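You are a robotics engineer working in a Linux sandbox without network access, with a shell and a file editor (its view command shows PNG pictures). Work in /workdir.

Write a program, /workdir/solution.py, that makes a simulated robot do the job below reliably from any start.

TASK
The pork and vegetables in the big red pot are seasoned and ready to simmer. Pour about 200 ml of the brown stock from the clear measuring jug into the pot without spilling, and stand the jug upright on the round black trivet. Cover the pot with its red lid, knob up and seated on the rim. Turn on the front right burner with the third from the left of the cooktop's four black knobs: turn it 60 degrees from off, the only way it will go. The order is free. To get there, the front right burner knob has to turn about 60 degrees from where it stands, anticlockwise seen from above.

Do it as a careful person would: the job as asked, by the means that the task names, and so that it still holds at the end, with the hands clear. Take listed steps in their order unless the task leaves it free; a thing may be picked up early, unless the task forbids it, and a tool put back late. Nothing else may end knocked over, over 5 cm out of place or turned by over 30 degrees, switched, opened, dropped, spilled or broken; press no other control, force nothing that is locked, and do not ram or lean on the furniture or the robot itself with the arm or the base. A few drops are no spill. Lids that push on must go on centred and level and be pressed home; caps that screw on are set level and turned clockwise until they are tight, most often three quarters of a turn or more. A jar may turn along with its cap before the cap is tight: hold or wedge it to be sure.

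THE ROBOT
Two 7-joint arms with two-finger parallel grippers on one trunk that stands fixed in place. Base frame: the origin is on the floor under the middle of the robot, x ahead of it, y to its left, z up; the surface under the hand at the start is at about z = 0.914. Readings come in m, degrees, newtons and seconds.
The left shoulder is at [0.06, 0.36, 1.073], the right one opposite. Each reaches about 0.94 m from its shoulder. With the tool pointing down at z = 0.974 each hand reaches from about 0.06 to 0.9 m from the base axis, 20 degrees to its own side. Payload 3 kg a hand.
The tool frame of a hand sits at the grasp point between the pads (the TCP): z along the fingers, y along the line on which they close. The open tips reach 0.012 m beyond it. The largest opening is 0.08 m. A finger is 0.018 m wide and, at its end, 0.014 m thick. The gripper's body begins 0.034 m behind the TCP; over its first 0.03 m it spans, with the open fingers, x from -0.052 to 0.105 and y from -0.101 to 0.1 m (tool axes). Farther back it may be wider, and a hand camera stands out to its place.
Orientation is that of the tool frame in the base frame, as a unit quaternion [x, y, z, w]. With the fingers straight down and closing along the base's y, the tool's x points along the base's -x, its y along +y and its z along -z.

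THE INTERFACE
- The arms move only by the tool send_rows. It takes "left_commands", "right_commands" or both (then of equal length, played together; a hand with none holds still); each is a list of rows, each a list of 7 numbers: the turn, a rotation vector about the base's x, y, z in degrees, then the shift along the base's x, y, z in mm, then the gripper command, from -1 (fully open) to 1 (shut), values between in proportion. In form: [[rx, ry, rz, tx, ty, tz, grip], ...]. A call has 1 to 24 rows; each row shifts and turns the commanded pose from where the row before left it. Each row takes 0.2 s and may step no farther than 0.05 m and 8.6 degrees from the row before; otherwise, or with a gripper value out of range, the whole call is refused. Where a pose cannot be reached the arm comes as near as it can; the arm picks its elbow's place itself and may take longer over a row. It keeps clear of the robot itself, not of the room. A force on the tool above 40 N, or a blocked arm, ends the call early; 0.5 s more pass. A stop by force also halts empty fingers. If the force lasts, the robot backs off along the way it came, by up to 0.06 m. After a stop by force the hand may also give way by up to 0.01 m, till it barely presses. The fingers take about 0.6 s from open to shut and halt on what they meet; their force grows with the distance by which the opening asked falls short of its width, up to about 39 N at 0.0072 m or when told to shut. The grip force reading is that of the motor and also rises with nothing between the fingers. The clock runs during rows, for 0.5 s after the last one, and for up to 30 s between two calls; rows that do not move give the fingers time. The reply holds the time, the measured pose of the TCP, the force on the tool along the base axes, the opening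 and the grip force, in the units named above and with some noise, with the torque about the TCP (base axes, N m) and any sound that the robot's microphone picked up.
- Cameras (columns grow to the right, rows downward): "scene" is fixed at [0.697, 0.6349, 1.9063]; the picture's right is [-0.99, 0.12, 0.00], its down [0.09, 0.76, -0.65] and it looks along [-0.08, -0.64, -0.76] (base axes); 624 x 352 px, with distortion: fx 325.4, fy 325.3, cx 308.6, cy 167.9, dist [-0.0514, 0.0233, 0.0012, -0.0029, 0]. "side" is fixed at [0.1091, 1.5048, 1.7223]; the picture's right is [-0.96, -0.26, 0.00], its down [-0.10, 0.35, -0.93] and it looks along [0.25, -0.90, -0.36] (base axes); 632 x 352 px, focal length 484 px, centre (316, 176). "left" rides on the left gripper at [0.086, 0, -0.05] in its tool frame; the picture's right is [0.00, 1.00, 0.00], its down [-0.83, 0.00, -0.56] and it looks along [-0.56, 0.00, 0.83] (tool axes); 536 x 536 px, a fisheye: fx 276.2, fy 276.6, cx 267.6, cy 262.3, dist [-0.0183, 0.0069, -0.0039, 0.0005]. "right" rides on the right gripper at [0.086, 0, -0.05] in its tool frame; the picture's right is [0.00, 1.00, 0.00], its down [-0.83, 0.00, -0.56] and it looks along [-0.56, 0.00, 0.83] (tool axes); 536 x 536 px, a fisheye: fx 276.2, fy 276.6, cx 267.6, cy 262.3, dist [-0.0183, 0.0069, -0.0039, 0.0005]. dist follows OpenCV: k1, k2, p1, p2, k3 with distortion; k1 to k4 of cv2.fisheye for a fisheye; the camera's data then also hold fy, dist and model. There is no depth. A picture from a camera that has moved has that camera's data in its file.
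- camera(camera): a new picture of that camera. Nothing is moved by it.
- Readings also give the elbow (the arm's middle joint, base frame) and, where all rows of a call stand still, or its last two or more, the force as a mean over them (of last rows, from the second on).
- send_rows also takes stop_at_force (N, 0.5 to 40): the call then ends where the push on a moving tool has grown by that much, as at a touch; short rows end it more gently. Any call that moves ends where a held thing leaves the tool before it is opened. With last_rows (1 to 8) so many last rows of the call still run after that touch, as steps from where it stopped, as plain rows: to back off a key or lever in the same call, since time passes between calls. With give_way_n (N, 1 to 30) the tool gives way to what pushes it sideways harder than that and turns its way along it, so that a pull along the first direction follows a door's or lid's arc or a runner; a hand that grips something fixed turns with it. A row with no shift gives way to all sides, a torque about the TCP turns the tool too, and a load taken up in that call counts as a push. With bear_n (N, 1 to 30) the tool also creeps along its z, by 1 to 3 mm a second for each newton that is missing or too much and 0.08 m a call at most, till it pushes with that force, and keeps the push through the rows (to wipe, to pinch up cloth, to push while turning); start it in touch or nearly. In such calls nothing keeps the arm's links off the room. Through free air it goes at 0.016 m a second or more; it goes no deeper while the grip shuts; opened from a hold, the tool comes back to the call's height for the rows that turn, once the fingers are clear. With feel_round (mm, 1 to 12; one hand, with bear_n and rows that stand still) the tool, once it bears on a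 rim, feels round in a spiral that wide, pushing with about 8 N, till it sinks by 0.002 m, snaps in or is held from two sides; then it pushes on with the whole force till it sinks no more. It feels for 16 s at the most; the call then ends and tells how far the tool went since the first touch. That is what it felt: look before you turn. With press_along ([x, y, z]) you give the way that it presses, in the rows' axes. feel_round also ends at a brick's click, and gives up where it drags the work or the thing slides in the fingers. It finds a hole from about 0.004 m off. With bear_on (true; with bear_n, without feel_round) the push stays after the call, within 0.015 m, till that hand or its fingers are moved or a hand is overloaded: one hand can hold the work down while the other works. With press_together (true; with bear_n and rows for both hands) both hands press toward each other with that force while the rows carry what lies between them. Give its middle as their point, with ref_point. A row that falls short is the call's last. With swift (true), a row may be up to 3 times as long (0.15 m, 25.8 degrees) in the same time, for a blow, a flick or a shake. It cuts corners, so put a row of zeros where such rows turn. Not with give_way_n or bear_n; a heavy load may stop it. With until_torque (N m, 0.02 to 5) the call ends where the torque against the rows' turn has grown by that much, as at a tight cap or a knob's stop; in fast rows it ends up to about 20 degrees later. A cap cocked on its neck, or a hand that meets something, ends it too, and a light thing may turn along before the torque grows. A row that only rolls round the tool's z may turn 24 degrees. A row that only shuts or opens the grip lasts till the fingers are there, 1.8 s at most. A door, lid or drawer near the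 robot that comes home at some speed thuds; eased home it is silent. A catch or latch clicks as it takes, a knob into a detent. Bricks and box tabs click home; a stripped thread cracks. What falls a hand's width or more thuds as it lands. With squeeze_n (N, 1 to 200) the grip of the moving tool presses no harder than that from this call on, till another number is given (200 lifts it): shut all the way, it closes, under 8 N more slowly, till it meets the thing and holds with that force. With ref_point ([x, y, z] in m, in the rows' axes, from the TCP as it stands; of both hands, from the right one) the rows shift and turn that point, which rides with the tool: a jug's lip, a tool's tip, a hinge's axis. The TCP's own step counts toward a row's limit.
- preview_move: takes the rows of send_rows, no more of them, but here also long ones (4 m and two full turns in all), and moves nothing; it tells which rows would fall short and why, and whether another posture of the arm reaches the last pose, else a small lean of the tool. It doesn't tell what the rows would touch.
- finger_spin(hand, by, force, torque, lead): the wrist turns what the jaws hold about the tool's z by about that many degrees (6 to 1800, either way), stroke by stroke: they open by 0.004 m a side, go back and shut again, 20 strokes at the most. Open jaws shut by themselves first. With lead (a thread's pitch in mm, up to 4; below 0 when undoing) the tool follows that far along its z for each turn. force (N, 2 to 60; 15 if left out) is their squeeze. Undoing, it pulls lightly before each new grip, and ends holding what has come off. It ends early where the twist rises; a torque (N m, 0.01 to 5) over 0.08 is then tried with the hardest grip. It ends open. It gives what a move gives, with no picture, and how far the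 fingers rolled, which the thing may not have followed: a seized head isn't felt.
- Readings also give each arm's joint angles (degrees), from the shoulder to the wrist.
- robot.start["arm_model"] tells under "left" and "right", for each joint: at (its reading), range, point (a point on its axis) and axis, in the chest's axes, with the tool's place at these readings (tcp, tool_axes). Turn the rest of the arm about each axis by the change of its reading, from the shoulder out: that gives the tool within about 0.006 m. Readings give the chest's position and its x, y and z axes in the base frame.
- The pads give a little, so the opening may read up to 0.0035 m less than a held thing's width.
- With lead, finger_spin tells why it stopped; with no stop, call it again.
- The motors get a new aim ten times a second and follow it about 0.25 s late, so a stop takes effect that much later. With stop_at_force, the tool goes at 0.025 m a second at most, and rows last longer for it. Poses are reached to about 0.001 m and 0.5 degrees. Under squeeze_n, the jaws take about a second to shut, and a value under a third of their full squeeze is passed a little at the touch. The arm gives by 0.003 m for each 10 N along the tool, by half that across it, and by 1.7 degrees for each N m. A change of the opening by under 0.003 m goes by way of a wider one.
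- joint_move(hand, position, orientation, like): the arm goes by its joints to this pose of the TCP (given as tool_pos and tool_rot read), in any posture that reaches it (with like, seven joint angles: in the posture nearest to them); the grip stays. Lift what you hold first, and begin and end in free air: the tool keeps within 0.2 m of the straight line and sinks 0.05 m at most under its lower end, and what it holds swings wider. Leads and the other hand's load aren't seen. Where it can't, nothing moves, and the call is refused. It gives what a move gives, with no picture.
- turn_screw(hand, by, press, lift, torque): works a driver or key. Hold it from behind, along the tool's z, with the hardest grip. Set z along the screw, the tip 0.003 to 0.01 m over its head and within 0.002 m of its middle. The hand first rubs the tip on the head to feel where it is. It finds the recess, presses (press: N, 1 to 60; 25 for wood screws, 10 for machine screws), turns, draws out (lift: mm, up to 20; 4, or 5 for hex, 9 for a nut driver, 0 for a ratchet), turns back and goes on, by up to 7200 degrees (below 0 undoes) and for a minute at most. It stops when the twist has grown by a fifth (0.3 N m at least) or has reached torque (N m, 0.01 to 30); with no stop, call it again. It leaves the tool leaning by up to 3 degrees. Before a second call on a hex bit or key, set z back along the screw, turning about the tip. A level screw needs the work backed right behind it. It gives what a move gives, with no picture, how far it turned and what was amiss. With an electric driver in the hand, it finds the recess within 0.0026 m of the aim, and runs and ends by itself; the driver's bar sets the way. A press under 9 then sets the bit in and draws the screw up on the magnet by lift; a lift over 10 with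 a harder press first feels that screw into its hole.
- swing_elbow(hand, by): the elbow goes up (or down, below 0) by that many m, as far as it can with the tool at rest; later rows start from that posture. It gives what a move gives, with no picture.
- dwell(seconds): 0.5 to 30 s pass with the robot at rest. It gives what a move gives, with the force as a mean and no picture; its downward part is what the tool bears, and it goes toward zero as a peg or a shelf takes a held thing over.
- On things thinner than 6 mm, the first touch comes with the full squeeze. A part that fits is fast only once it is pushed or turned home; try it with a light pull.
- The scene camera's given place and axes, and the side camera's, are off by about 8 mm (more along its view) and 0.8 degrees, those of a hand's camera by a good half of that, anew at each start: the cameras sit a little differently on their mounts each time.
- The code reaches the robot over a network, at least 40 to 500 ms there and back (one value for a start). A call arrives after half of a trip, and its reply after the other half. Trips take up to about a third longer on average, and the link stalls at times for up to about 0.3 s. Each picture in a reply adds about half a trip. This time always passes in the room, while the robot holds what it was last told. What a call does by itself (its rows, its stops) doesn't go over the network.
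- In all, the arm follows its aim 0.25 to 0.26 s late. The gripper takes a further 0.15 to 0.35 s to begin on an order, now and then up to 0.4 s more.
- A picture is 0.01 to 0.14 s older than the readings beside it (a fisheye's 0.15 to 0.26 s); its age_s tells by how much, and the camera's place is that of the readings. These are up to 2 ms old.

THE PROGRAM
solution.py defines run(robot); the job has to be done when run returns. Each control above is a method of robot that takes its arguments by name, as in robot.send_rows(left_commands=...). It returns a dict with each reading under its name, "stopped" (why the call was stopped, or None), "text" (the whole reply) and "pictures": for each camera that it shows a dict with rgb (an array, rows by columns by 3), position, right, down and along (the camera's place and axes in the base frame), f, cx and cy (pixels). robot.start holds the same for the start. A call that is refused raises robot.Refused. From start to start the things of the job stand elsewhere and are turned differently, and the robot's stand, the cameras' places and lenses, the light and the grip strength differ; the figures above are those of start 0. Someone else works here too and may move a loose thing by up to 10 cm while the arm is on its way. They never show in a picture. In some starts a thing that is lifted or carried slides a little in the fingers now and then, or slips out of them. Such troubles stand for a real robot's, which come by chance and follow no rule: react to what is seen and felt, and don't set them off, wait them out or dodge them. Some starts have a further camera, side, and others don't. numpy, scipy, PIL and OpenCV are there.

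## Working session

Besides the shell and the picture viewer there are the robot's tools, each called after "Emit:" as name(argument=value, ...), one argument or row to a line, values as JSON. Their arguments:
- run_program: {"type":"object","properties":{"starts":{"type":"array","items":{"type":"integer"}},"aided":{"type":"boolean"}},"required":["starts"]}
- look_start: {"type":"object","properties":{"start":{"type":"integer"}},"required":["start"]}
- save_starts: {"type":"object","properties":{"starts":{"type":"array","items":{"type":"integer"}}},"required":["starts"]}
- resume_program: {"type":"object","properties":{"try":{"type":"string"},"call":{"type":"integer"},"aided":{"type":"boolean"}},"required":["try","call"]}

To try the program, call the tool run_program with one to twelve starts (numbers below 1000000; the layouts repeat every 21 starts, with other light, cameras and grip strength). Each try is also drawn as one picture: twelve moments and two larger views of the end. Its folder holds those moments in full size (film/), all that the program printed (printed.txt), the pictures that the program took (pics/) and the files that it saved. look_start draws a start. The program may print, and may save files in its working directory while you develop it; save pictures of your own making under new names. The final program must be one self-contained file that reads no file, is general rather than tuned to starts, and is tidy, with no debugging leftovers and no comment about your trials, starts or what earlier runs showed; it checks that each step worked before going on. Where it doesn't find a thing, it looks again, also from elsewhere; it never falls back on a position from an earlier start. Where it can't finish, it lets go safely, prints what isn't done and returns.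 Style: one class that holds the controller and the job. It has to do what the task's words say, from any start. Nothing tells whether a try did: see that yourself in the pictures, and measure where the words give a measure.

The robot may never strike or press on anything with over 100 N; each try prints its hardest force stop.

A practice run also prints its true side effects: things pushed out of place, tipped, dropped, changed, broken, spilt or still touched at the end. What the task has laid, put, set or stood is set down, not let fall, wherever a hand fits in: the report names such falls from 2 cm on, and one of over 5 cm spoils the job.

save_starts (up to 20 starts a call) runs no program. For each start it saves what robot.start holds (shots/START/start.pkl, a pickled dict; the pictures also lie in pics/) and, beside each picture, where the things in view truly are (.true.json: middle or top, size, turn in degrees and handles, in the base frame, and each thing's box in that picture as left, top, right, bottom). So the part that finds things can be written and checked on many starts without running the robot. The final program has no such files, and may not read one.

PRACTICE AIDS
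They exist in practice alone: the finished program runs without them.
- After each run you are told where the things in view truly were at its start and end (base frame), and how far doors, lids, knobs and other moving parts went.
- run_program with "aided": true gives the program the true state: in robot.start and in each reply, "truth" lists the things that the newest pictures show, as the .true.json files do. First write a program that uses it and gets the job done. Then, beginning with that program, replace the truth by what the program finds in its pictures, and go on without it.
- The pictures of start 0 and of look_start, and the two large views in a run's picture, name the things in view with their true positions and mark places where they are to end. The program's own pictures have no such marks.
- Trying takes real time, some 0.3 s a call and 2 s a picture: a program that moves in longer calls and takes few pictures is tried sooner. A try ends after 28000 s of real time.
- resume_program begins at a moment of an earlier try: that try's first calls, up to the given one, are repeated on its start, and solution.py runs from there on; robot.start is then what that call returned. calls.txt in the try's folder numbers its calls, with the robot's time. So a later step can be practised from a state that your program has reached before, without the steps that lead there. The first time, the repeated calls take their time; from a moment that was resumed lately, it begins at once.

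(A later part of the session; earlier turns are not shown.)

```bash
cd /workdir; ls; ls dev runs; cat dev/head.py dev/motion.py
```

```text
dev
pics
runs
shots
solution.py
start0
summ.py
v
dev:
aided.py
build.sh
c2.py
calib.py
calib2.py
collect.py
e1.py
e2.py
e3.py
e4.py
e5.py
e6.py
e7.py
fake.py
head.py
k1.py
k2.py
k3.py
k4.py
kin.py
lib.py
mk.sh
mont.py
motion.py
show.py
spy.py
vis.py

runs:
003_start0
004_start0
005_start0
006_start0
007_start0
008_start4
009_start1
010_start1
011_start3
012_start27
012_start40
012_start43
012_start7
"""Pour stock into the pot, stand the jug on the trivet, cover the pot and light the burner."""
import cv2
import numpy as np
from scipy.optimize import least_squares
from scipy.spatial.transform import Rotation

UP = np.array([0.0, 0.0, 1.0])
CAMERA = np.array([0.086, 0.0, -0.05])    # the hand camera in the tool frame
COUNTER = 0.914

# Sizes of the things in m. The jug's frame has x toward the spout and z up from its foot.
JUG_LIP = np.array([0.072, 0.0, 0.145])
JUG_TOE = np.array([0.047, 0.0, 0.0])
JUG_GRASP = np.array([-0.086, 0.0, 0.127])
TRIVET_TOP = COUNTER + 0.018
POT_RIM = COUNTER + 0.140
LID_GRASP = 0.063


def way(heading):
    """Level unit vector at a heading in degrees."""
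    return np.array([np.cos(np.radians(heading)), np.sin(np.radians(heading)), 0.0])


def wrap(angle):
    return (angle + 180) % 360 - 180


def tipped(heading, tilt=0.0):
    """Axes of a thing that faces a heading and is tipped forward by tilt."""
    return Rotation.from_euler('ZY', [heading, tilt], degrees=True).as_matrix()


def hand(heading, lean=0.0, roll=180.0):
    """Tool axes: fingers down, leaned toward a heading; roll 180 puts the camera on that side."""
    return Rotation.from_euler('ZYZ', [heading, 180 - lean, roll], degrees=True).as_matrix()


def turn_of(matrix):
    return Rotation.from_matrix(matrix).as_rotvec()


def turned(vector):
    return cv2.Rodrigues(np.asarray(vector, float))[0]


class Cook:
    """Controller of the right arm and its camera, and the job done with them."""

    def __init__(self, robot):
        self.robot = robot
        self.now = robot.start
        self.jaws = -1.0
        self.mount = np.zeros(6)
        model = robot.start['arm_model']['right']
        chest = np.array(robot.start['chest position'])
        self.home = np.radians(model['at'])
        self.limits = np.radians(model['range'])
        self.pivots = np.array(model['point']) + chest
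        self.axes = np.array(model['axis']) / np.linalg.norm(model['axis'], axis=1)[:, None]
        self.tool = np.array(model['tcp']) + chest, Rotation.from_matrix(np.array(model['tool_axes']).T).as_matrix()

    # ------------------------------------------------------------------ kinematics

    def forward(self, joints):
        """Tool position and axes, the joints' places and the Jacobian at these joint angles."""
        rot, shift = np.eye(3), np.zeros(3)
        places, axes = np.empty((7, 3)), np.empty((7, 3))
        for i in range(7):
            places[i], axes[i] = rot @ self.pivots[i] + shift, rot @ self.axes[i]
            rot = rot @ turned(self.axes[i] * (joints[i] - self.home[i]))
            shift = places[i] - rot @ self.pivots[i]
        tip = rot @ self.tool[0] + shift
        return tip, rot @ self.tool[1], places, np.vstack([np.cross(axes, tip - places).T, 0.3 * axes.T])

    def reach(self, joints, pos, rot):
        """The joint angles nearest to the given ones that bring the tool to a pose, or None."""
        for _ in range(30):
            tip, axes, _, jac = self.forward(joints)
            miss = np.r_[pos - tip, 0.3 * turn_of(rot @ axes.T)]
            if np.linalg.norm(miss) < 0.0005:
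                middle = self.limits.mean(1)
                return middle + np.radians(wrap(np.degrees(joints - middle)))
            step = jac.T @ np.linalg.solve(jac @ jac.T + 2e-4 * np.eye(6), miss)
            joints = joints + step * min(1.0, 0.4 / np.abs(step).max())
        return None

    def clearance(self, joints):
        """How far a posture is from joint stops, the wall, the counter and the robot: about degrees."""
        places = self.forward(joints)[2]
        shoulder, elbow, wrist = places[0], places[3], places[4]
        forearm = np.linspace(elbow, wrist, 4)[:, :2]
        return min(np.degrees(np.minimum(joints - self.limits[:, 0], self.limits[:, 1] - joints).min()),
                   125 - abs(np.degrees(joints[2])),
                   500 * (elbow[1] - shoulder[1] + 0.045),
                   300 * (elbow[2] - shoulder[2] - 0.05),
                   500 * (wrist[2] - COUNTER - 0.12),
                   300 * (np.linalg.norm(forearm - [-0.04, 0.0], axis=1).min() - 0.14),
                   300 * (np.linalg.norm(forearm - shoulder[:2] * [1, -1], axis=1).min() - 0.16))

    def rate(self, joints, poses):
        """The least clearance when rows lead the tool through the poses from this posture."""
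        least = min(self.clearance(joints), 24.0)
        for pose in poses:
            after = self.reach(joints, *pose)
            if after is None or np.abs(after - joints).max() > 2.0:
                return min(least, -50.0)
            joints, least = after, min(least, self.clearance(after))
        return least

    def posture(self, stops, anew=True):
        """The rating and joint angles of the posture at the first pose from which rows best follow the others.

        Without anew, only postures count into which the elbow can swing from the present one."""
        pose = stops[0]
        later = [step for a, b in zip(stops, stops[1:]) for step in self.line(a, b, np.linspace(0, 1, 5)[1:])]
        now = np.radians(self.now['right_joint angles'])
        floor = min(self.clearance(now), 8.0) - 3
        usual = np.radians([self.bearing(pose[0]) - 20, 5, 30, 110, -30, 70, -45])
        usual[6] -= turn_of(self.forward(usual)[1].T @ pose[1])[2]
        options = []
        for seed in (now, usual) if anew else (now,):
            first = self.reach(seed, *pose)
            for sign in (1, -1):
                joints, along = first, None
                for _ in range(12):
                    if joints is None:
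                        break
                    clear = self.clearance(joints)
                    if clear < floor and not anew:
                        break
                    options.append((min(clear, 24.0) - 3 * np.linalg.norm(joints - now), joints))
                    free = np.linalg.svd(self.forward(joints)[3])[2][-1]
                    along = free * (sign * np.sign(free[2]) if along is None else np.sign(free @ along))
                    joints = self.reach(joints + 0.25 * along, *pose)
        best = -np.inf, -50.0, None
        for bound, joints in sorted(options, key=lambda option: -option[0]):
            if bound <= best[0]:
                break
            rating = self.rate(joints, later)
            if rating - 3 * np.linalg.norm(joints - now) > best[0]:
                best = rating - 3 * np.linalg.norm(joints - now), rating, joints
        return best[1:]

    def hops(self, first, last, slack):
        """Postures up to the last one, so close together that the tool stays within slack of a line."""
        middle = (first + last) / 2
        pos, rot = self.forward(middle)[:2]
        ends = self.forward(first), self.forward(last)
        aim = (ends[0][0] + ends[1][0]) / 2
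        if np.linalg.norm(pos - aim) < slack:
            return [last]
        swing = turn_of(ends[1][1] @ ends[0][1].T)
        middle = self.reach(middle, aim, turned(swing / 2) @ ends[0][1] if np.linalg.norm(swing) < 1 else rot)
        if middle is None or np.linalg.norm(middle - first) >= np.linalg.norm(last - first):
            raise RuntimeError('the arm finds no way to %s' % np.round(ends[1][0], 2))
        return self.hops(first, middle, slack) + self.hops(middle, last, slack)

    # ------------------------------------------------------------------ motion

    def pose(self):
        return np.array(self.now['right_tool_pos']), Rotation.from_quat(self.now['right_tool_rot']).as_matrix()

    def bearing(self, point):
        """Heading from the right shoulder to a point."""
        return np.degrees(np.arctan2(point[1] - self.pivots[0][1], point[0] - self.pivots[0][0]))

    @staticmethod
    def line(start, end, shares, about=np.zeros(3)):
        """Tool poses between two poses, such that the tool's point about goes straight."""
        swing = turn_of(end[1] @ start[1].T)
        first, last = start[0] + start[1] @ about, end[0] + end[1] @ about
        rots = [turned(swing * share) @ start[1] for share in shares]
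        return [(first + share * (last - first) - rot @ about, rot) for share, rot in zip(shares, rots)]

    def travel(self, pos, rot, then=(), slack=0.025, anew=True):
        """Goes by the joints to a pose, into the posture that suits the poses that are to follow."""
        stops = [(np.asarray(pos), rot), *then]
        rating, goal = self.posture(stops, anew)
        if rating < -2:
            raise RuntimeError('the arm has no room at %s' % np.round(pos, 2))
        now = np.radians(self.now['right_joint angles'])
        for joints in self.hops(now, goal, slack) if np.abs(goal - now).max() > 0.02 else ():
            tip, axes = stops[0] if joints is goal else self.forward(joints)[:2]
            self.now = self.robot.joint_move(hand='right', position=tip.tolist(), like=np.degrees(joints).tolist(),
                                             orientation=Rotation.from_matrix(axes).as_quat().tolist())
            if self.now['stopped']:
                raise RuntimeError(self.now['stopped'])

    def make_room(self, *poses):
        """Swings the elbow, with the tool at rest, to where rows can lead through the poses."""
        self.travel(*self.pose(), then=poses, slack=0.006, anew=False)

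    def move(self, pos, rot=None, about=np.zeros(3), step=0.02, turn=4.0, rest=0, **limits):
        """Leads the tool to a pose, easing in and out. Returns False where a touch ends the move."""
        start = self.pose()
        end = np.asarray(pos), start[1] if rot is None else rot
        path = self.line(start, end, np.linspace(0, 1, 11), about)
        length = 10 * max(np.linalg.norm(a[0] - b[0]) for a, b in zip(path, path[1:]))
        count = max(2.0, length / step, np.degrees(np.linalg.norm(turn_of(end[1] @ start[1].T))) / turn)
        calls = int(np.ceil(count / (24 - rest)))
        eased = 0.5 - 0.5 * np.cos(np.linspace(0, np.pi, int(np.ceil(count / calls)) + 1))
        for left in range(calls, 0, -1):
            path = self.line(self.pose(), end, eased / left, about)
            rows = [[*np.degrees(turn_of(b[1] @ a[1].T)), *1000 * (b[0] - a[0]), self.jaws]
                    for a, b in zip(path, path[1:])]
            rows += [[0, 0, 0, 0, 0, 0, self.jaws]] * (rest if left == 1 else 0)
            self.now = self.robot.send_rows(right_commands=np.array(rows).tolist(), **limits)
            if self.now['stopped']:
                if 'stop_at_force' in limits:
                    return False
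                raise RuntimeError(self.now['stopped'])
            if np.linalg.norm(self.pose()[0] - path[-1][0]) > 0.015:
                raise RuntimeError('the arm does not reach %s' % np.round(path[-1][0], 2))
        return True

    def shift(self, by, **how):
        return self.move(self.pose()[0] + by, **how)

    def grip(self, width, squeeze=200):
        """Sets the opening and returns the one that results."""
        self.jaws = 1 - 2 * width / 0.08
        self.now = self.robot.send_rows(right_commands=[[0, 0, 0, 0, 0, 0, self.jaws]] * 4, squeeze_n=squeeze)
        return self.now['right_gripper_width']

    def weigh(self, seconds):
        self.now = self.robot.dwell(seconds=seconds)
        return -self.now['right_mean force'][2]

    def park_left(self):
        step = (np.array([0.25, 0.62, 1.35]) - self.now['left_tool_pos']) / 16
        self.now = self.robot.send_rows(left_commands=[[0, 0, 0, *(1000 * step).tolist(), -1]] * 16)
```

```bash
cd /workdir; cat dev/collect.py dev/spy.py dev/mk.sh; cat dev/fake.py
```

```text
    # ---- dev: aided job that collects pictures
    def T(self,n): return self.truth[n]
    def jug_true(self):
        t=self.T('stock jug'); ax=np.array(t['centre'])-0.0145*way(t['yaw']); ax[2]=t['foot_top_z'][0]; return ax,wrap(t['yaw']+180)
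    def view(self,name,cam,rot):
        self.travel(cam-rot@CAMERA,rot); self.snap(name)
    def jp(self,point,target,rot):
        p,R=self.held; return target-rot@R.T@(p+R@point),rot@R.T
    def carry(self,point,target,rot,**how):
        p,R=self.held; return self.move(*self.jp(point,target,rot),about=p+R@point,**how)
    def hold(self,pose,ax,head):
        p,R=pose; self.held=R.T@(ax-p),R.T@tipped(head)
    def job(self):
        self.park_left()
        self.view('A',[0.47,-0.27,1.33],hand(0,-10,0)); self.view('B',[0.50,-0.16,1.31],hand(0,0,-90))
        self.view('C',[0.45,0.08,1.28],hand(15,40)); self.view('D',[0.55,-0.15,1.32],hand(-5,45))
        ax,head=self.jug_true(); h=self.bearing(ax)-50
        self.view('J0',ax+[0,0,0.33],hand(h,22)); ax,head=self.jug_true()
        self.view('J1',ax+0.11*way(h-60)+0.31*UP,hand(h,10)); self.view('J2',ax+0.11*way(h+60)+0.31*UP,hand(h,10)); self.view('J3',ax-0.11*way(h)+0.31*UP,hand(h,40))
        ax,head=self.jug_true(); goal=self.bearing(ax)-65; self.grip(0.07)
        if abs(wrap(head-goal))>15:
            head=goal+wrap(head-goal); roll=0 if head>goal else 180
            for i in range(3):
                g=ax+tipped(head)@JUG_GRASP; R=hand(head,0,roll); self.hold((g,R),ax,head)
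                spin=[self.jp(np.zeros(3),ax,tipped(hh)) for hh in np.linspace(head,goal,4)]
                self.travel(g+0.11*UP,R,then=spin); self.move(g+0.045*UP,rest=1); self.snap('T0'); a2,h2=self.jug_true()
                if np.linalg.norm(a2-ax)<0.004: break
                ax,head=a2,head+wrap(h2-head); self.shift(0.07*UP)
            self.move(g,step=0.01,rest=1); self.snap('T1'); self.grip(0); self.mine='stock jug'; self.hold(self.pose(),ax,head)
            for hh in np.linspace(head,goal,3)[1:]: self.carry(np.zeros(3),ax,tipped(hh),step=0.01,turn=5); self.show_held()
            self.grip(0.07); self.shift(0.09*UP); a2,h2=self.jug_true(); print('   spun: off',np.round(1000*(a2-ax)),round(wrap(h2-goal)))
            ax,head=a2,h2; self.view('K0',ax+0.33*UP,hand(head,22)); self.mine=None
        for i in range(3):
            ax,head=self.jug_true(); g=ax+tipped(head)@JUG_GRASP; R=hand(head,90); self.hold((g,R),ax,head); toe=ax+tipped(head)@JUG_TOE
            self.travel(g-0.05*way(head)+0.08*UP,hand(head,65),then=[(g-0.04*way(head),R),(g,R),self.jp(JUG_TOE,toe,tipped(head,33)),self.jp(JUG_TOE,toe+0.18*UP,tipped(head,33))]); self.snap('S0')
            if np.linalg.norm(self.jug_true()[0]-ax)>0.004: continue
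            self.move(g-0.04*way(head),R,rest=1); self.snap('S1')
            if np.linalg.norm(self.jug_true()[0]-ax)<0.004: break
        self.move(g,R,step=0.01,rest=1); self.snap('S2'); self.grip(0); self.mine='stock jug'; self.snap('S3'); self.hold(self.pose(),ax,head)
        self.carry(JUG_TOE,toe,tipped(head,33),step=0.008,turn=2.5); self.show_held()
        self.carry(JUG_TOE,toe+0.02*UP,tipped(head,33),step=0.008); print('weight',self.weigh(1)); self.show_held(); self.snap('U0')
        self.carry(JUG_TOE,toe+0.18*UP,tipped(head,33),step=0.018); self.show_held()
        pot=np.array(self.T('red pot rim')['top']); h=self.bearing(pot)-10
        lip=lambda t: pot-0.065*way(h)+(0.080-0.0016*(min(t,64)-44))*UP
        near=pot-0.17*way(h)+0.15*UP,tipped(h,38)
        self.make_room(self.jp(JUG_LIP,*near),self.jp(JUG_LIP,lip(44),tipped(h,44)),self.jp(JUG_LIP,lip(69),tipped(h,69)))
        self.carry(JUG_LIP,*near,step=0.02,turn=3,rest=1); self.snap('P0'); self.show_held()
        pot=np.array(self.T('red pot rim')['top'])
        self.carry(JUG_LIP,lip(44),tipped(h,44),step=0.014,turn=2,rest=1); self.snap('P1'); self.show_held()
        self.pour(lip,h)
        self.carry(JUG_LIP,pot-0.18*way(h)+0.16*UP,tipped(h,35),step=0.018,turn=3); self.show_held()
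        tr=np.array(self.T('trivet')['centre']); tr[2]=TRIVET_TOP; 
        plan=lambda h:[self.jp(JUG_TOE,tr+tipped(h)@JUG_TOE+0.05*UP,tipped(h,22)),self.jp(np.zeros(3),tr,tipped(h)),self.jp(np.zeros(3),tr-0.04*way(h),tipped(h))]
        h=max(self.bearing(tr)+np.array([-40,-30,-52,-64]),key=lambda h:min(self.posture(plan(h))[0],20)); toe=tr+tipped(h)@JUG_TOE; print('trivet heading',h-self.bearing(tr))
        near=tr+[0,-0.15,0.15],tipped(h-5,28)
        self.make_room(self.jp(JUG_TOE,*near))
        self.carry(JUG_TOE,*near,step=0.024,turn=3,rest=1); self.make_room(self.jp(JUG_TOE,toe+0.05*UP,tipped(h,22)),self.jp(JUG_TOE,toe,tipped(h)),self.jp(JUG_TOE,toe-0.04*way(h),tipped(h))); self.snap('V0'); self.show_held()
        for i in range(3):
            tr=np.array(self.T('trivet')['centre']); tr[2]=TRIVET_TOP; toe=tr+tipped(h)@JUG_TOE
            self.carry(JUG_TOE,toe+0.05*UP,tipped(h,22),step=0.018,turn=3,rest=1); self.snap('V1'); self.show_held()
            if np.linalg.norm(tr[:2]-self.T('trivet')['centre'][:2])<0.004: break
        self.carry(JUG_TOE,toe+0.015*UP,tipped(h,22),step=0.01)
        self.carry(JUG_TOE,toe-0.008*UP,tipped(h,22),step=0.003,stop_at_force=2.5); self.show_held()
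        p,R=self.pose(); toe2=p+R@(self.held[0]+self.held[1]@JUG_TOE); print('   landed',np.round(1000*(toe2-toe),1))
        self.carry(JUG_TOE,toe2,tipped(h),step=0.005,turn=2,stop_at_force=10); self.show_held()
        self.grip(0.07); self.shift(-0.04*way(h),step=0.012,rest=1); self.snap('V2'); print('   jug off',np.round(1000*(self.jug_true()[0]-tr)))
        self.shift(0.09*UP); self.view('V3',tr+0.33*UP-0.05*way(h),hand(h,35)); self.mine=None
        self.grip(0.08)
        pot=np.array(self.T('red pot rim')['top']); h=self.bearing(pot)-5
        self.view('Q0',pot-0.14*way(h)+0.25*UP,hand(h,50))
        lid=np.array(self.T('pot lid')['handles'][0]); R=hand(self.bearing(lid)-55,55); z=R[:,2]
        self.view('L0',lid+[-0.02,0.03,0.27],hand(self.bearing(lid)-50,38))
        for i in range(3):
            lid=np.array(self.T('pot lid')['handles'][0]); self.travel(lid-0.05*z+0.02*UP,R,then=[(lid,R),(lid+[0,0.03,0.19],R)],slack=0.012); self.snap('L1')
            if np.linalg.norm(lid-self.T('pot lid')['handles'][0])<0.003: break
        self.move(lid,R,step=0.01,rest=1); self.snap('L2'); self.grip(0); self.mine='pot lid'
        self.shift([0,0.006,0.02],step=0.006); print('weight',self.weigh(0.5)); self.show_lid()
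        self.shift([0,0.03,0.17],step=0.02); self.show_lid()
        pot=np.array(self.T('red pot rim')['top']); h=self.bearing(pot)-12; R=hand(h,55)
        self.make_room((pot-0.22*way(h)+0.12*UP,R),(pot+0.06*UP,R))
        self.move(pot-0.22*way(h)+0.12*UP,R,step=0.022,turn=3,rest=1); self.snap('M0'); self.show_lid()
        pot=np.array(self.T('red pot rim')['top'])
        self.move(pot-0.09*way(h)+0.088*UP,R,step=0.018,rest=1); self.snap('M1'); self.show_lid()
        pot=np.array(self.T('red pot rim')['top'])
        self.move(pot+0.072*UP,R,step=0.015,rest=1); self.snap('M2'); self.show_lid()
        off=np.array(self.T('red pot rim')['top'])-self.T('pot lid')['centre']; off[2]=0; self.shift(off); self.show_lid()
        self.shift(-0.022*UP,step=0.003,stop_at_force=14); self.show_lid()
        self.grip(0.08); self.shift(-0.08*R[:,2],rest=1); self.snap('M3'); print('   lid',self.T('pot lid')['centre'],self.T('pot lid')['foot_top_z'],pot); self.mine=None
        kn=np.array(self.T('front right burner knob')['centre']); self.grip(0.035)
        self.view('N0',kn+[-0.06,0.12,0.31],hand(0,35))
        g=np.r_[kn[:2],0.941]; R=hand(-45,15,0); V=hand(-45,-15,0)
        self.travel(kn+[-0.06,0.09,0.24],hand(-45,0,0))
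        self.view('N1',kn+[-0.035,0.035,0.20],V)
        self.travel(g-0.05*R[:,2],R,then=[(g,R),(g,hand(15,15,0))],slack=0.01); self.snap('N2')
        self.move(g,R,step=0.006,stop_at_force=5); self.grip(0,20)
        self.move(self.pose()[0],hand(15,15,0),turn=4,rest=1); self.grip(0.035)
        self.shift(-0.05*self.pose()[1][:,2],rest=1); self.snap('N3')
        self.shift([-0.03,0.03,0.06]); self.view('N4',kn+[-0.035,0.035,0.20],V)
        self.travel([0.5,-0.2,1.25],hand(-20,0,0))
    def pour(self,lip,h):
        if not POUR:
            if FAKE: self.carry(JUG_LIP,lip(69),tipped(h,69)); self.carry(JUG_LIP,lip(44),tipped(h,44))
            return
        self.carry(JUG_LIP,lip(50),tipped(h,50),step=0.01,turn=1.5); w0=self.weigh(8); print('w0',w0)
        for t in POUR:
            self.carry(JUG_LIP,lip(t),tipped(h,t),step=0.01,turn=2,rest=10); self.show_held()
            self.carry(JUG_LIP,lip(50),tipped(h,50),step=0.01,turn=3); self.weigh(0.5); print('tilt',t,'out',(w0-self.weigh(8))/0.00981)
    def show_held(self):
        t=self.T('stock jug'); p,R=self.pose(); hp,hR=self.held; J=R@hR
        print('      jug in hand: centre %s handle %s tilt %s (meant %.0f) w %.4f'%(np.round(1000*(J.T@(t['centre']-p-R@hp))),np.round(1000*(J.T@(t['handles'][0]-p-R@hp))),t['tilt'],np.degrees(np.arccos(min(1,J[2,2]))),self.now['right_gripper_width']))
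    def show_lid(self):
        t=self.T('pot lid'); p,R=self.pose(); print('      lid in hand',np.round(1000*(t['handles'][0]-p),1),np.round(1000*(t['centre']-p),1),t['tilt'],t['foot_top_z'],'w',self.now['right_gripper_width'])
    mine=None; count=0
    def snap(self,name):
        r=self.robot.camera(camera='right'); print('      snap',name)
        if FAKE: return
        pic=dict(r['pictures']['right']); pic['truth']=dict(self.truth); pic['seen']=[t['name'] for t in r['truth']]; pic['tool']=self.pose(); pic['opening']=self.now['right_gripper_width']; pic['held']=getattr(self,'held',None)
        self.count+=1; pickle.dump(pic,open('snap_%02d_%s.pkl'%(self.count,name),'wb'))
    @property
    def truth(self): return self.robot.truth


import pickle, time as _time
class Spy:
    """dev only: logs every call"""
    def __init__(s,robot):
        s.r=robot; s.start=robot.start; s.Refused=robot.Refused; s.truth={}; s.t0=_time.time(); s.cook=None; s.note(robot.start); s.lim=np.array(robot.start['arm_model']['right']['range'])
    def note(s,r):
        for t in r.get('truth') or []:
            o=s.truth.get(t['name']); k='centre' if 'centre' in t else 'top'
            if o and np.linalg.norm(np.subtract(o[k],t[k]))>0.004 and t['name'] in('stock jug','pot lid','trivet','cast iron pot') and getattr(s.cook,'mine',None)!=t['name']: print('!!!! MOVED',t['name'],o[k],o.get('yaw'),t[k],t.get('yaw'))
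            s.truth[t['name']]=t
    def __getattr__(s,name):
        def call(**k):
            r=getattr(s.r,name)(**k); s.note(r)
            if 'right_tool_pos' in r:
                q=np.array(r['right_joint angles']); m=np.minimum(q-s.lim[:,0],s.lim[:,1]-q).min()
                print('%5.1f %4.0f %-4s'%(r['clock'],_time.time()-s.t0,name[:4]),np.round(r['right_tool_pos'],4),'F',r['right_wrist_force'],'w',r['right_gripper_width'],'q',np.round(q).astype(int),'m%d'%m,'elb %.3f'%r['right_elbow'][1],'BAD' if m<4 or r['right_elbow'][1]<-0.40 else '',r['stopped'] or '',r.get('sound','') or '',flush=True)
                for key in r:
                    if 'short' in key or 'note' in key or 'heard' in key: print('     ',key,r[key])
            pass
            return r
        return call
#!/bin/bash
# mk.sh "POUR tuple"
cd /workdir; (cat dev/head.py dev/motion.py dev/collect.py dev/spy.py; cat <<F
FAKE=False; POUR=$1
def run(robot):
    spy=Spy(robot); c=Cook(spy); spy.cook=c
    try: c.job()
    except (RuntimeError,robot.Refused) as e: print('FAILED',e)
F
) > solution.py
import sys,pickle,json,glob,io,contextlib,numpy as np,copy
from scipy.spatial.transform import Rotation
sys.path.insert(0,'dev')
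from kin import Arm
class Fake:
    class Refused(Exception): pass
    def __init__(s,n,jit=0,seed=0):
        s.start=pickle.load(open(f'shots/{n}/start.pkl','rb')); s.arm=Arm(s.start,'right'); s.q=np.radians(s.start['right_joint angles']); s.p,s.R=s.arm.fk(s.q)[:2]; s.t=0; s.w=0.08
        s.truth={}
        for f in glob.glob(f'shots/{n}/pics/*.true.json'):
            for t in json.load(open(f))['things']: s.truth[t['name']]=t
        rng=np.random.default_rng(seed)
        if jit:
            pot=s.truth['red pot rim']['top']
            for k in('stock jug','pot lid','trivet'):
                t=s.truth[k]; a=rng.uniform(0,6.3); d=np.array([np.cos(a),np.sin(a),0])*jit; c=t['centre']+d
                c[0]=np.clip(c[0],pot[0]-0.45,pot[0]-0.29); c[1]=max(c[1],pot[1]-0.054); d=c-t['centre']; t['centre']=list(c)
                if 'handles' in t: t['handles']=[list(t['handles'][0]+d)]
            s.truth['stock jug']['yaw']=rng.uniform(-180,180)
        s.start['truth']=list(s.truth.values()); s.worst=dict(m=99,elb=0,err=0,post=9,left=9,hand=9); s.swiv=0; s.hook=None
    def reply(s):
        p,R,P,A=s.arm.fk(s.q)
        if s.hook: s.hook(p,R)
        return {'clock':s.t,'right_tool_pos':list(p),'right_tool_rot':list(Rotation.from_matrix(R).as_quat()),'right_joint angles':list(np.degrees(s.q)),'right_elbow':list(P[3]),'right_wrist_force':[0,0,0],'right_mean force':[0,0,0],'right_gripper_width':s.w,'stopped':None,'left_tool_pos':[0,0,0],'truth':list(s.truth.values())}
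    def check(s,e):
        p,R,P,A=s.arm.fk(s.q); w=s.worst; L=np.linspace(P[3],P[4],5)[:,:2]
        w['m']=min(w['m'],np.degrees(np.minimum(s.q-s.arm.lim[:,0],s.arm.lim[:,1]-s.q).min())); w['elb']=min(w['elb'],P[3][1]); w['err']=max(w['err'],e)
        w['post']=min(w['post'],np.linalg.norm(L,axis=1).min()); w['left']=min(w['left'],np.linalg.norm(L-[0.06,0.36],axis=1).min())
        C=np.array([[x,y,z] for x in(-0.052,0.052) for y in(-0.1,0.1) for z in(-0.034,-0.1)]+[[0.105,y,-0.05] for y in(-0.03,0.03)])@R.T+p
        w['hand']=min(w['hand'],min(C[:,1].min(),P[4][1]-0.08)-(s.truth['red pot rim']['top'][1]-0.19))
    def send_rows(s,right_commands=None,left_commands=None,**k):
        rows=right_commands or []; assert len(rows)<=24
        for r in rows:
            assert np.linalg.norm(r[:3])<=8.6 and np.linalg.norm(r[3:6])<=50,r
            s.p=s.p+np.array(r[3:6])/1000; s.R=Rotation.from_rotvec(r[:3],degrees=True).as_matrix()@s.R; s.q,e=s.arm.ik(s.p,s.R,s.q,margin=0,it=15); s.check(e); s.w=(1-r[6])*0.04
        s.t+=0.2*len(rows)+0.8; return s.reply()
    def joint_move(s,hand,position,orientation,like):
        s.p=np.array(position); s.R=Rotation.from_quat(orientation).as_matrix(); q0=s.q; q1,e=s.arm.ik(s.p,s.R,np.radians(like))
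        for u in np.linspace(0,1,9)[1:]: s.q=q0+u*(q1-q0); s.check(e)
        s.t+=1.1+np.abs(q1-q0).max()*1.2; s.swiv+=1; return s.reply()
    def dwell(s,seconds): s.t+=seconds+0.7; return s.reply()
    def camera(s,camera): s.t+=0.3; return {'truth':list(s.truth.values())}
if __name__=='__main__':
    src=''.join(open(f'dev/{n}.py').read() for n in('head','motion','collect','spy')); G={'FAKE':True,'POUR':()}; exec(src,G)
    jit=float(sys.argv[1])
    for n in map(int,sys.argv[2:]) if len(sys.argv)>2 else range(21):
        f=Fake(n,jit,n); spy=G['Spy'](f); c=G['Cook'](spy); spy.cook=c; buf=io.StringIO(); err=''
        def hook(p,R):
            if c.mine=='stock jug' and getattr(c,'held',None) is not None and f.w<0.01:
                J=R@c.held[1]; o=p+R@c.held[0]; t=dict(f.truth['stock jug']); t['centre']=list(o+J@[-0.0145,0,0.072]); t['yaw']=np.degrees(np.arctan2(J[1,0],J[0,0]))+180; f.truth['stock jug']=t
            if c.mine=='pot lid' and f.w<0.01:
                t=dict(f.truth['pot lid']); t['centre']=list(p-[0,0,0.029]); f.truth['pot lid']=t
        f.hook=hook
        with contextlib.redirect_stdout(buf):
            try: c.job()
            except RuntimeError as e: err=str(e)
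        print(n,'t %.0f swiv %d'%(f.t,f.swiv),{k:round(float(v),3) for k,v in f.worst.items()},err)
        if len(sys.argv)==3: print(buf.getvalue())
```

```bash
cd /workdir; cat dev/calib.py dev/calib2.py dev/show.py
```

```text
import numpy as np, cv2, pickle, glob, sys, time
from scipy.spatial.transform import Rotation
from scipy.optimize import least_squares
COUNTER=0.914
def cam(pic,m):
    C=np.array([pic['right'],pic['down'],pic['along']]).T
    return np.array(pic['position'])+C@m[:3], C@Rotation.from_rotvec(m[3:]).as_matrix()
def project(pic,P,m):
    o,C=cam(pic,m); d=(np.asarray(P)-o)@C; r=np.maximum(np.hypot(d[...,0],d[...,1]),1e-9); t=np.arctan2(r,d[...,2])
    s=t*np.polyval([*pic['dist'][::-1],1],t*t)/r
    return np.stack([pic['f']*d[...,0]*s+pic['cx'],pic['fy']*d[...,1]*s+pic['cy']],-1)
def clear(pic,uv):
    u,v=uv[...,0]-pic['cx'],uv[...,1]-pic['cy']
    return (np.hypot(u,v)<262)&(v<60)|((np.abs(u)<75)&(v<170)&(v>0)&(pic['opening']>0.075))
def calibrate(pics,m=np.zeros(6),res=0.0015,verbose=False):
    X,Y=np.meshgrid(np.arange(0.35,1.0,res),np.arange(-0.65,0.45,res)); G=np.dstack([X,Y,X*0+COUNTER]); maps=[]
    for p in pics:
        uv=project(p,G,m).astype(np.float32); g=np.log(cv2.cvtColor(p['rgb'],cv2.COLOR_RGB2GRAY).astype(np.float32)+12)
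        g=cv2.remap(g,uv[...,0],uv[...,1],cv2.INTER_CUBIC); g=cv2.GaussianBlur(g,(0,0),0.7)-cv2.GaussianBlur(g,(0,0),6)
        ok=cv2.erode(clear(p,uv).astype(np.uint8),np.ones((21,21),np.uint8))
        maps.append((np.clip(128+110*g,0,255).astype(np.uint8),ok))
    A=[];B=[];I=[]
    for i in range(len(pics)):
        for j in range(i):
            a=cv2.goodFeaturesToTrack(maps[i][0],150,0.002,10,mask=maps[i][1]&maps[j][1],blockSize=7)
            if a is None: continue
            k=dict(winSize=(17,17),maxLevel=2)
            b,s1,_=cv2.calcOpticalFlowPyrLK(maps[i][0],maps[j][0],a,None,**k); c,s2,_=cv2.calcOpticalFlowPyrLK(maps[j][0],maps[i][0],b,None,**k)
            for pa,pb,pc in zip(a[:,0],b[:,0],c[:,0]):
                if np.hypot(*(pa-pc))>0.4 or np.hypot(*(pa-pb))>16: continue
                u,v=(cv2.getRectSubPix(maps[n][0],(17,17),tuple(map(float,q))).ravel().astype(float) for n,q in((i,pa),(j,pb)))
                if min(u.std(),v.std())<1e-3 or np.corrcoef(u,v)[0,1]<0.85: continue
                rays=[]
                for n,q in((i,pa),(j,pb)):
                    o,C=cam(pics[n],m); d=C.T@(np.array([0.35+q[0]*res,-0.65+q[1]*res,COUNTER])-o); rays.append(d/np.linalg.norm(d))
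                A.append(rays[0]);B.append(rays[1]);I.append((i,j))
    A,B,I=np.array(A),np.array(B),np.array(I)
    def geo(m):
        o,C=map(np.array,zip(*[cam(p,m) for p in pics]))
        a=np.einsum('nij,nj->ni',C[I[:,0]],A); b=np.einsum('nij,nj->ni',C[I[:,1]],B); n=np.cross(a,b); l=np.linalg.norm(n,axis=1); d=o[I[:,1]]-o[I[:,0]]
        t=np.einsum('ij,ij->i',np.cross(d,b),n)/l**2
        return np.einsum('ij,ij->i',d,n)/l, o[I[:,0]]+t[:,None]*a
    f=lambda m: np.r_[geo(m)[0]/0.0004,m[:3]/0.01,m[3:]/0.015]
    x=m
    for sc in(10,3,1): r=least_squares(f,x,loss='cauchy',f_scale=sc,x_scale=0.005); x=r.x
    e,P=geo(x); inl=np.abs(e)<0.0008
    if verbose:
        sd=np.sqrt(np.diag(np.linalg.inv(r.jac.T@r.jac)))
        print('n',len(e),inl.sum(),'t',(x[:3]*1000).round(1),'w',np.degrees(x[3:]).round(2),'sd',(sd[:3]*1000).round(1),np.degrees(sd[3:]).round(2),'mad %.2f'%(1000*np.median(abs(e))),'z',np.percentile(P[inl,2],[10,25,50,75]).round(4))
    return x
if __name__=='__main__':
    pics=[pickle.load(open(f,'rb')) for f in sorted(glob.glob('runs/010_start1/snap_0*.pkl'))]
    for sel in(range(9),range(5),(0,2,3),(1,2,3,4),(0,2,3,6),(1,2,5,6,7)):
        t=time.time(); m=calibrate([pics[i] for i in sel],verbose=True); m=calibrate([pics[i] for i in sel],m,verbose=True); print(time.time()-t)
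import sys; sys.path.insert(0,'dev')
from calib import *
def matches(pics,m,res=0.0012,H=18,S=11):
    X,Y=np.meshgrid(np.arange(0.33,0.8,res),np.arange(-0.65,0.45,res)); G=np.dstack([X,Y,X*0+COUNTER]); maps=[]
    for p in pics:
        uv=project(p,G,m).astype(np.float32); g=np.log(cv2.cvtColor(p['rgb'].astype(np.float32),cv2.COLOR_RGB2GRAY)+12)
        g=cv2.remap(g,uv[...,0],uv[...,1],cv2.INTER_CUBIC); g=cv2.GaussianBlur(g,(0,0),1)-cv2.GaussianBlur(g,(0,0),4)
        rough=cv2.blur((np.abs(g)>0.05).astype(np.float32),(2*H+1,2*H+1))>0.02
        ok=cv2.erode(clear(p,uv).astype(np.uint8),np.ones((2*H+5,2*H+5),np.uint8))>0
        maps.append((np.clip(g,-0.025,0.025),ok&~rough))
    out=[]
    for i in range(len(pics)):
        for j in range(i):
            for r in range(H+S,X.shape[0]-H-S,H):
                for c in range(H+S,X.shape[1]-H-S,H):
                    if not(maps[i][1][r,c] and maps[j][1][r,c]): continue
                    n=cv2.matchTemplate(maps[j][0][r-H-S:r+H+S+1,c-H-S:c+H+S+1],maps[i][0][r-H:r+H+1,c-H:c+H+1],cv2.TM_CCOEFF_NORMED)
                    _,top,_,(u,v)=cv2.minMaxLoc(n)
                    if top<0.3 or not(0<u<2*S and 0<v<2*S): continue
                    cu,cv=2*top-n[v,u-1]-n[v,u+1],2*top-n[v-1,u]-n[v+1,u]
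                    n2=n.copy(); n2[max(v-3,0):v+4,max(u-3,0):u+4]=-1
                    if n2.max()>0.72*top: continue
                    d=np.array([u-S+(n[v,u+1]-n[v,u-1])/2/cu,v-S+(n[v+1,u]-n[v-1,u])/2/cv,0])*res
                    rays=[]
                    for k,P in((i,G[r,c]),(j,G[r,c]+d)):
                        o,C=cam(pics[k],m); q=C.T@(P-o); rays.append(q/np.linalg.norm(q))
                    out.append((i,j,*rays[0],*rays[1],top))
    return np.array(out)
def solve(pics,M,m,extra=0):
    I=M[:,:2].astype(int)
    def geo(x):
        o,C=map(np.array,zip(*[cam(p,x[:6]) for p in pics])); P=[]
        for k in(0,1):
            r=M[:,2+3*k:5+3*k]
            if extra>1:
                t=np.arccos(r[:,2]); t2=t*(1+x[7]); r=np.c_[r[:,:2]*(np.sin(t2)/np.sin(t))[:,None],np.cos(t2)]
            a=np.einsum('nij,nj->ni',C[I[:,k]],r); P.append(o[I[:,k]]+a*((COUNTER+(x[6] if extra else 0)-o[I[:,k],2])/a[:,2])[:,None])
        return (P[0]-P[1])[:,:2],P[0]
    f=lambda x: np.r_[geo(x)[0].ravel()/0.0004,x/0.012]
    x=np.r_[m[:6],np.zeros(extra)]
    for sc in(10,3,1): r=least_squares(f,x,loss='cauchy',f_scale=sc,x_scale=0.005); x=r.x
    e,P=geo(x); sd=np.sqrt(np.diag(np.linalg.inv(r.jac.T@r.jac)))
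    print('n',len(e),'t',(x[:3]*1000).round(1),'w',np.degrees(x[3:6]).round(2),(x[6:]*1000).round(1),'sd',(sd[:3]*1000).round(1),np.degrees(sd[3:6]).round(2),'mad %.2f'%(1000*np.median(abs(e))))
    return x,e,P
if __name__=='__main__':
    pics=[pickle.load(open(f,'rb')) for f in sorted(glob.glob('runs/010_start1/snap_0*.pkl'))]
    M=matches(pics,np.zeros(6)); m,e,P=solve(pics,M,np.zeros(6)); M=matches(pics,m)
    for ex in(2,1,0): m,e,P=solve(pics,M,m,ex)
    for i in range(9):
        for j in range(i):
            k=(M[:,0]==i)&(M[:,1]==j)
            if k.sum()>2: print(i,j,k.sum(),(np.median(e[k],0)*1000).round(2),(e[k].std(0)*1000).round(2),M[k,-1].mean().round(2))
    for sel in(range(5),(0,2,3),(1,2,3,4),(0,2,3,6),(1,2,5,6,7)):
        p=[pics[i] for i in sel]; solve(p,matches(p,np.zeros(6)),np.zeros(6))
import sys,pickle,glob,numpy as np,cv2
from PIL import Image
# show.py cols scale files...
cols=int(sys.argv[1]);sc=float(sys.argv[2]);ims=[]
for f in sys.argv[3:]:
    im=cv2.resize(pickle.load(open(f,'rb'))['rgb'],None,fx=sc,fy=sc,interpolation=cv2.INTER_AREA if sc<1 else cv2.INTER_CUBIC)
    cv2.putText(im,f.split('start')[-1].replace('/snap','').replace('.pkl',''),(3,12),0,0.45,(255,255,0),1); ims.append(im)
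while len(ims)%cols: ims.append(ims[0]*0)
Image.fromarray(np.vstack([np.hstack(ims[i:i+cols]) for i in range(0,len(ims),cols)])).save('v/m.png')
```

```bash
cd /workdir; ls runs/012_start7 runs/012_start27; python dev/show.py 4 0.9 $(ls runs/012_start7/snap_*.pkl | head -12)
```

```text
runs/012_start27:
calls.txt
film
film.png
pics
printed.txt
snap_01_A.pkl
snap_02_B.pkl
snap_03_C.pkl
snap_04_D.pkl
snap_05_J0.pkl
snap_06_J1.pkl
snap_07_J2.pkl
snap_08_J3.pkl
snap_09_T0.pkl
snap_10_T1.pkl
snap_11_K0.pkl
snap_12_S0.pkl
snap_13_S1.pkl
snap_14_S2.pkl
snap_15_S3.pkl
snap_16_U0.pkl
snap_17_P0.pkl
snap_18_P1.pkl
snap_19_V0.pkl
snap_20_V1.pkl
snap_21_V2.pkl
snap_22_V3.pkl
snap_23_Q0.pkl
snap_24_L0.pkl
snap_25_L1.pkl
snap_26_L2.pkl
snap_27_M0.pkl
snap_28_M1.pkl
snap_29_M2.pkl
snap_30_M3.pkl
snap_31_N0.pkl
snap_32_N1.pkl
snap_33_N2.pkl
snap_34_N3.pkl
snap_35_N4.pkl
solution.py

runs/012_start7:
calls.txt
film
film.png
pics
printed.txt
snap_01_A.pkl
snap_02_B.pkl
snap_03_C.pkl
snap_04_D.pkl
snap_05_J0.pkl
snap_06_J1.pkl
snap_07_J2.pkl
snap_08_J3.pkl
snap_09_T0.pkl
snap_10_T1.pkl
snap_11_K0.pkl
snap_12_S0.pkl
snap_13_S1.pkl
snap_14_S2.pkl
snap_15_S3.pkl
snap_16_U0.pkl
snap_17_P0.pkl
snap_18_P1.pkl
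snap_19_V0.pkl
snap_20_V1.pkl
snap_21_V2.pkl
snap_22_V3.pkl
snap_23_Q0.pkl
snap_24_L0.pkl
snap_25_L1.pkl
snap_26_L2.pkl
snap_27_M0.pkl
snap_28_M1.pkl
snap_29_M2.pkl
snap_30_M3.pkl
snap_31_N0.pkl
snap_32_N1.pkl
snap_33_N2.pkl
snap_34_N3.pkl
snap_35_N4.pkl
solution.py
```

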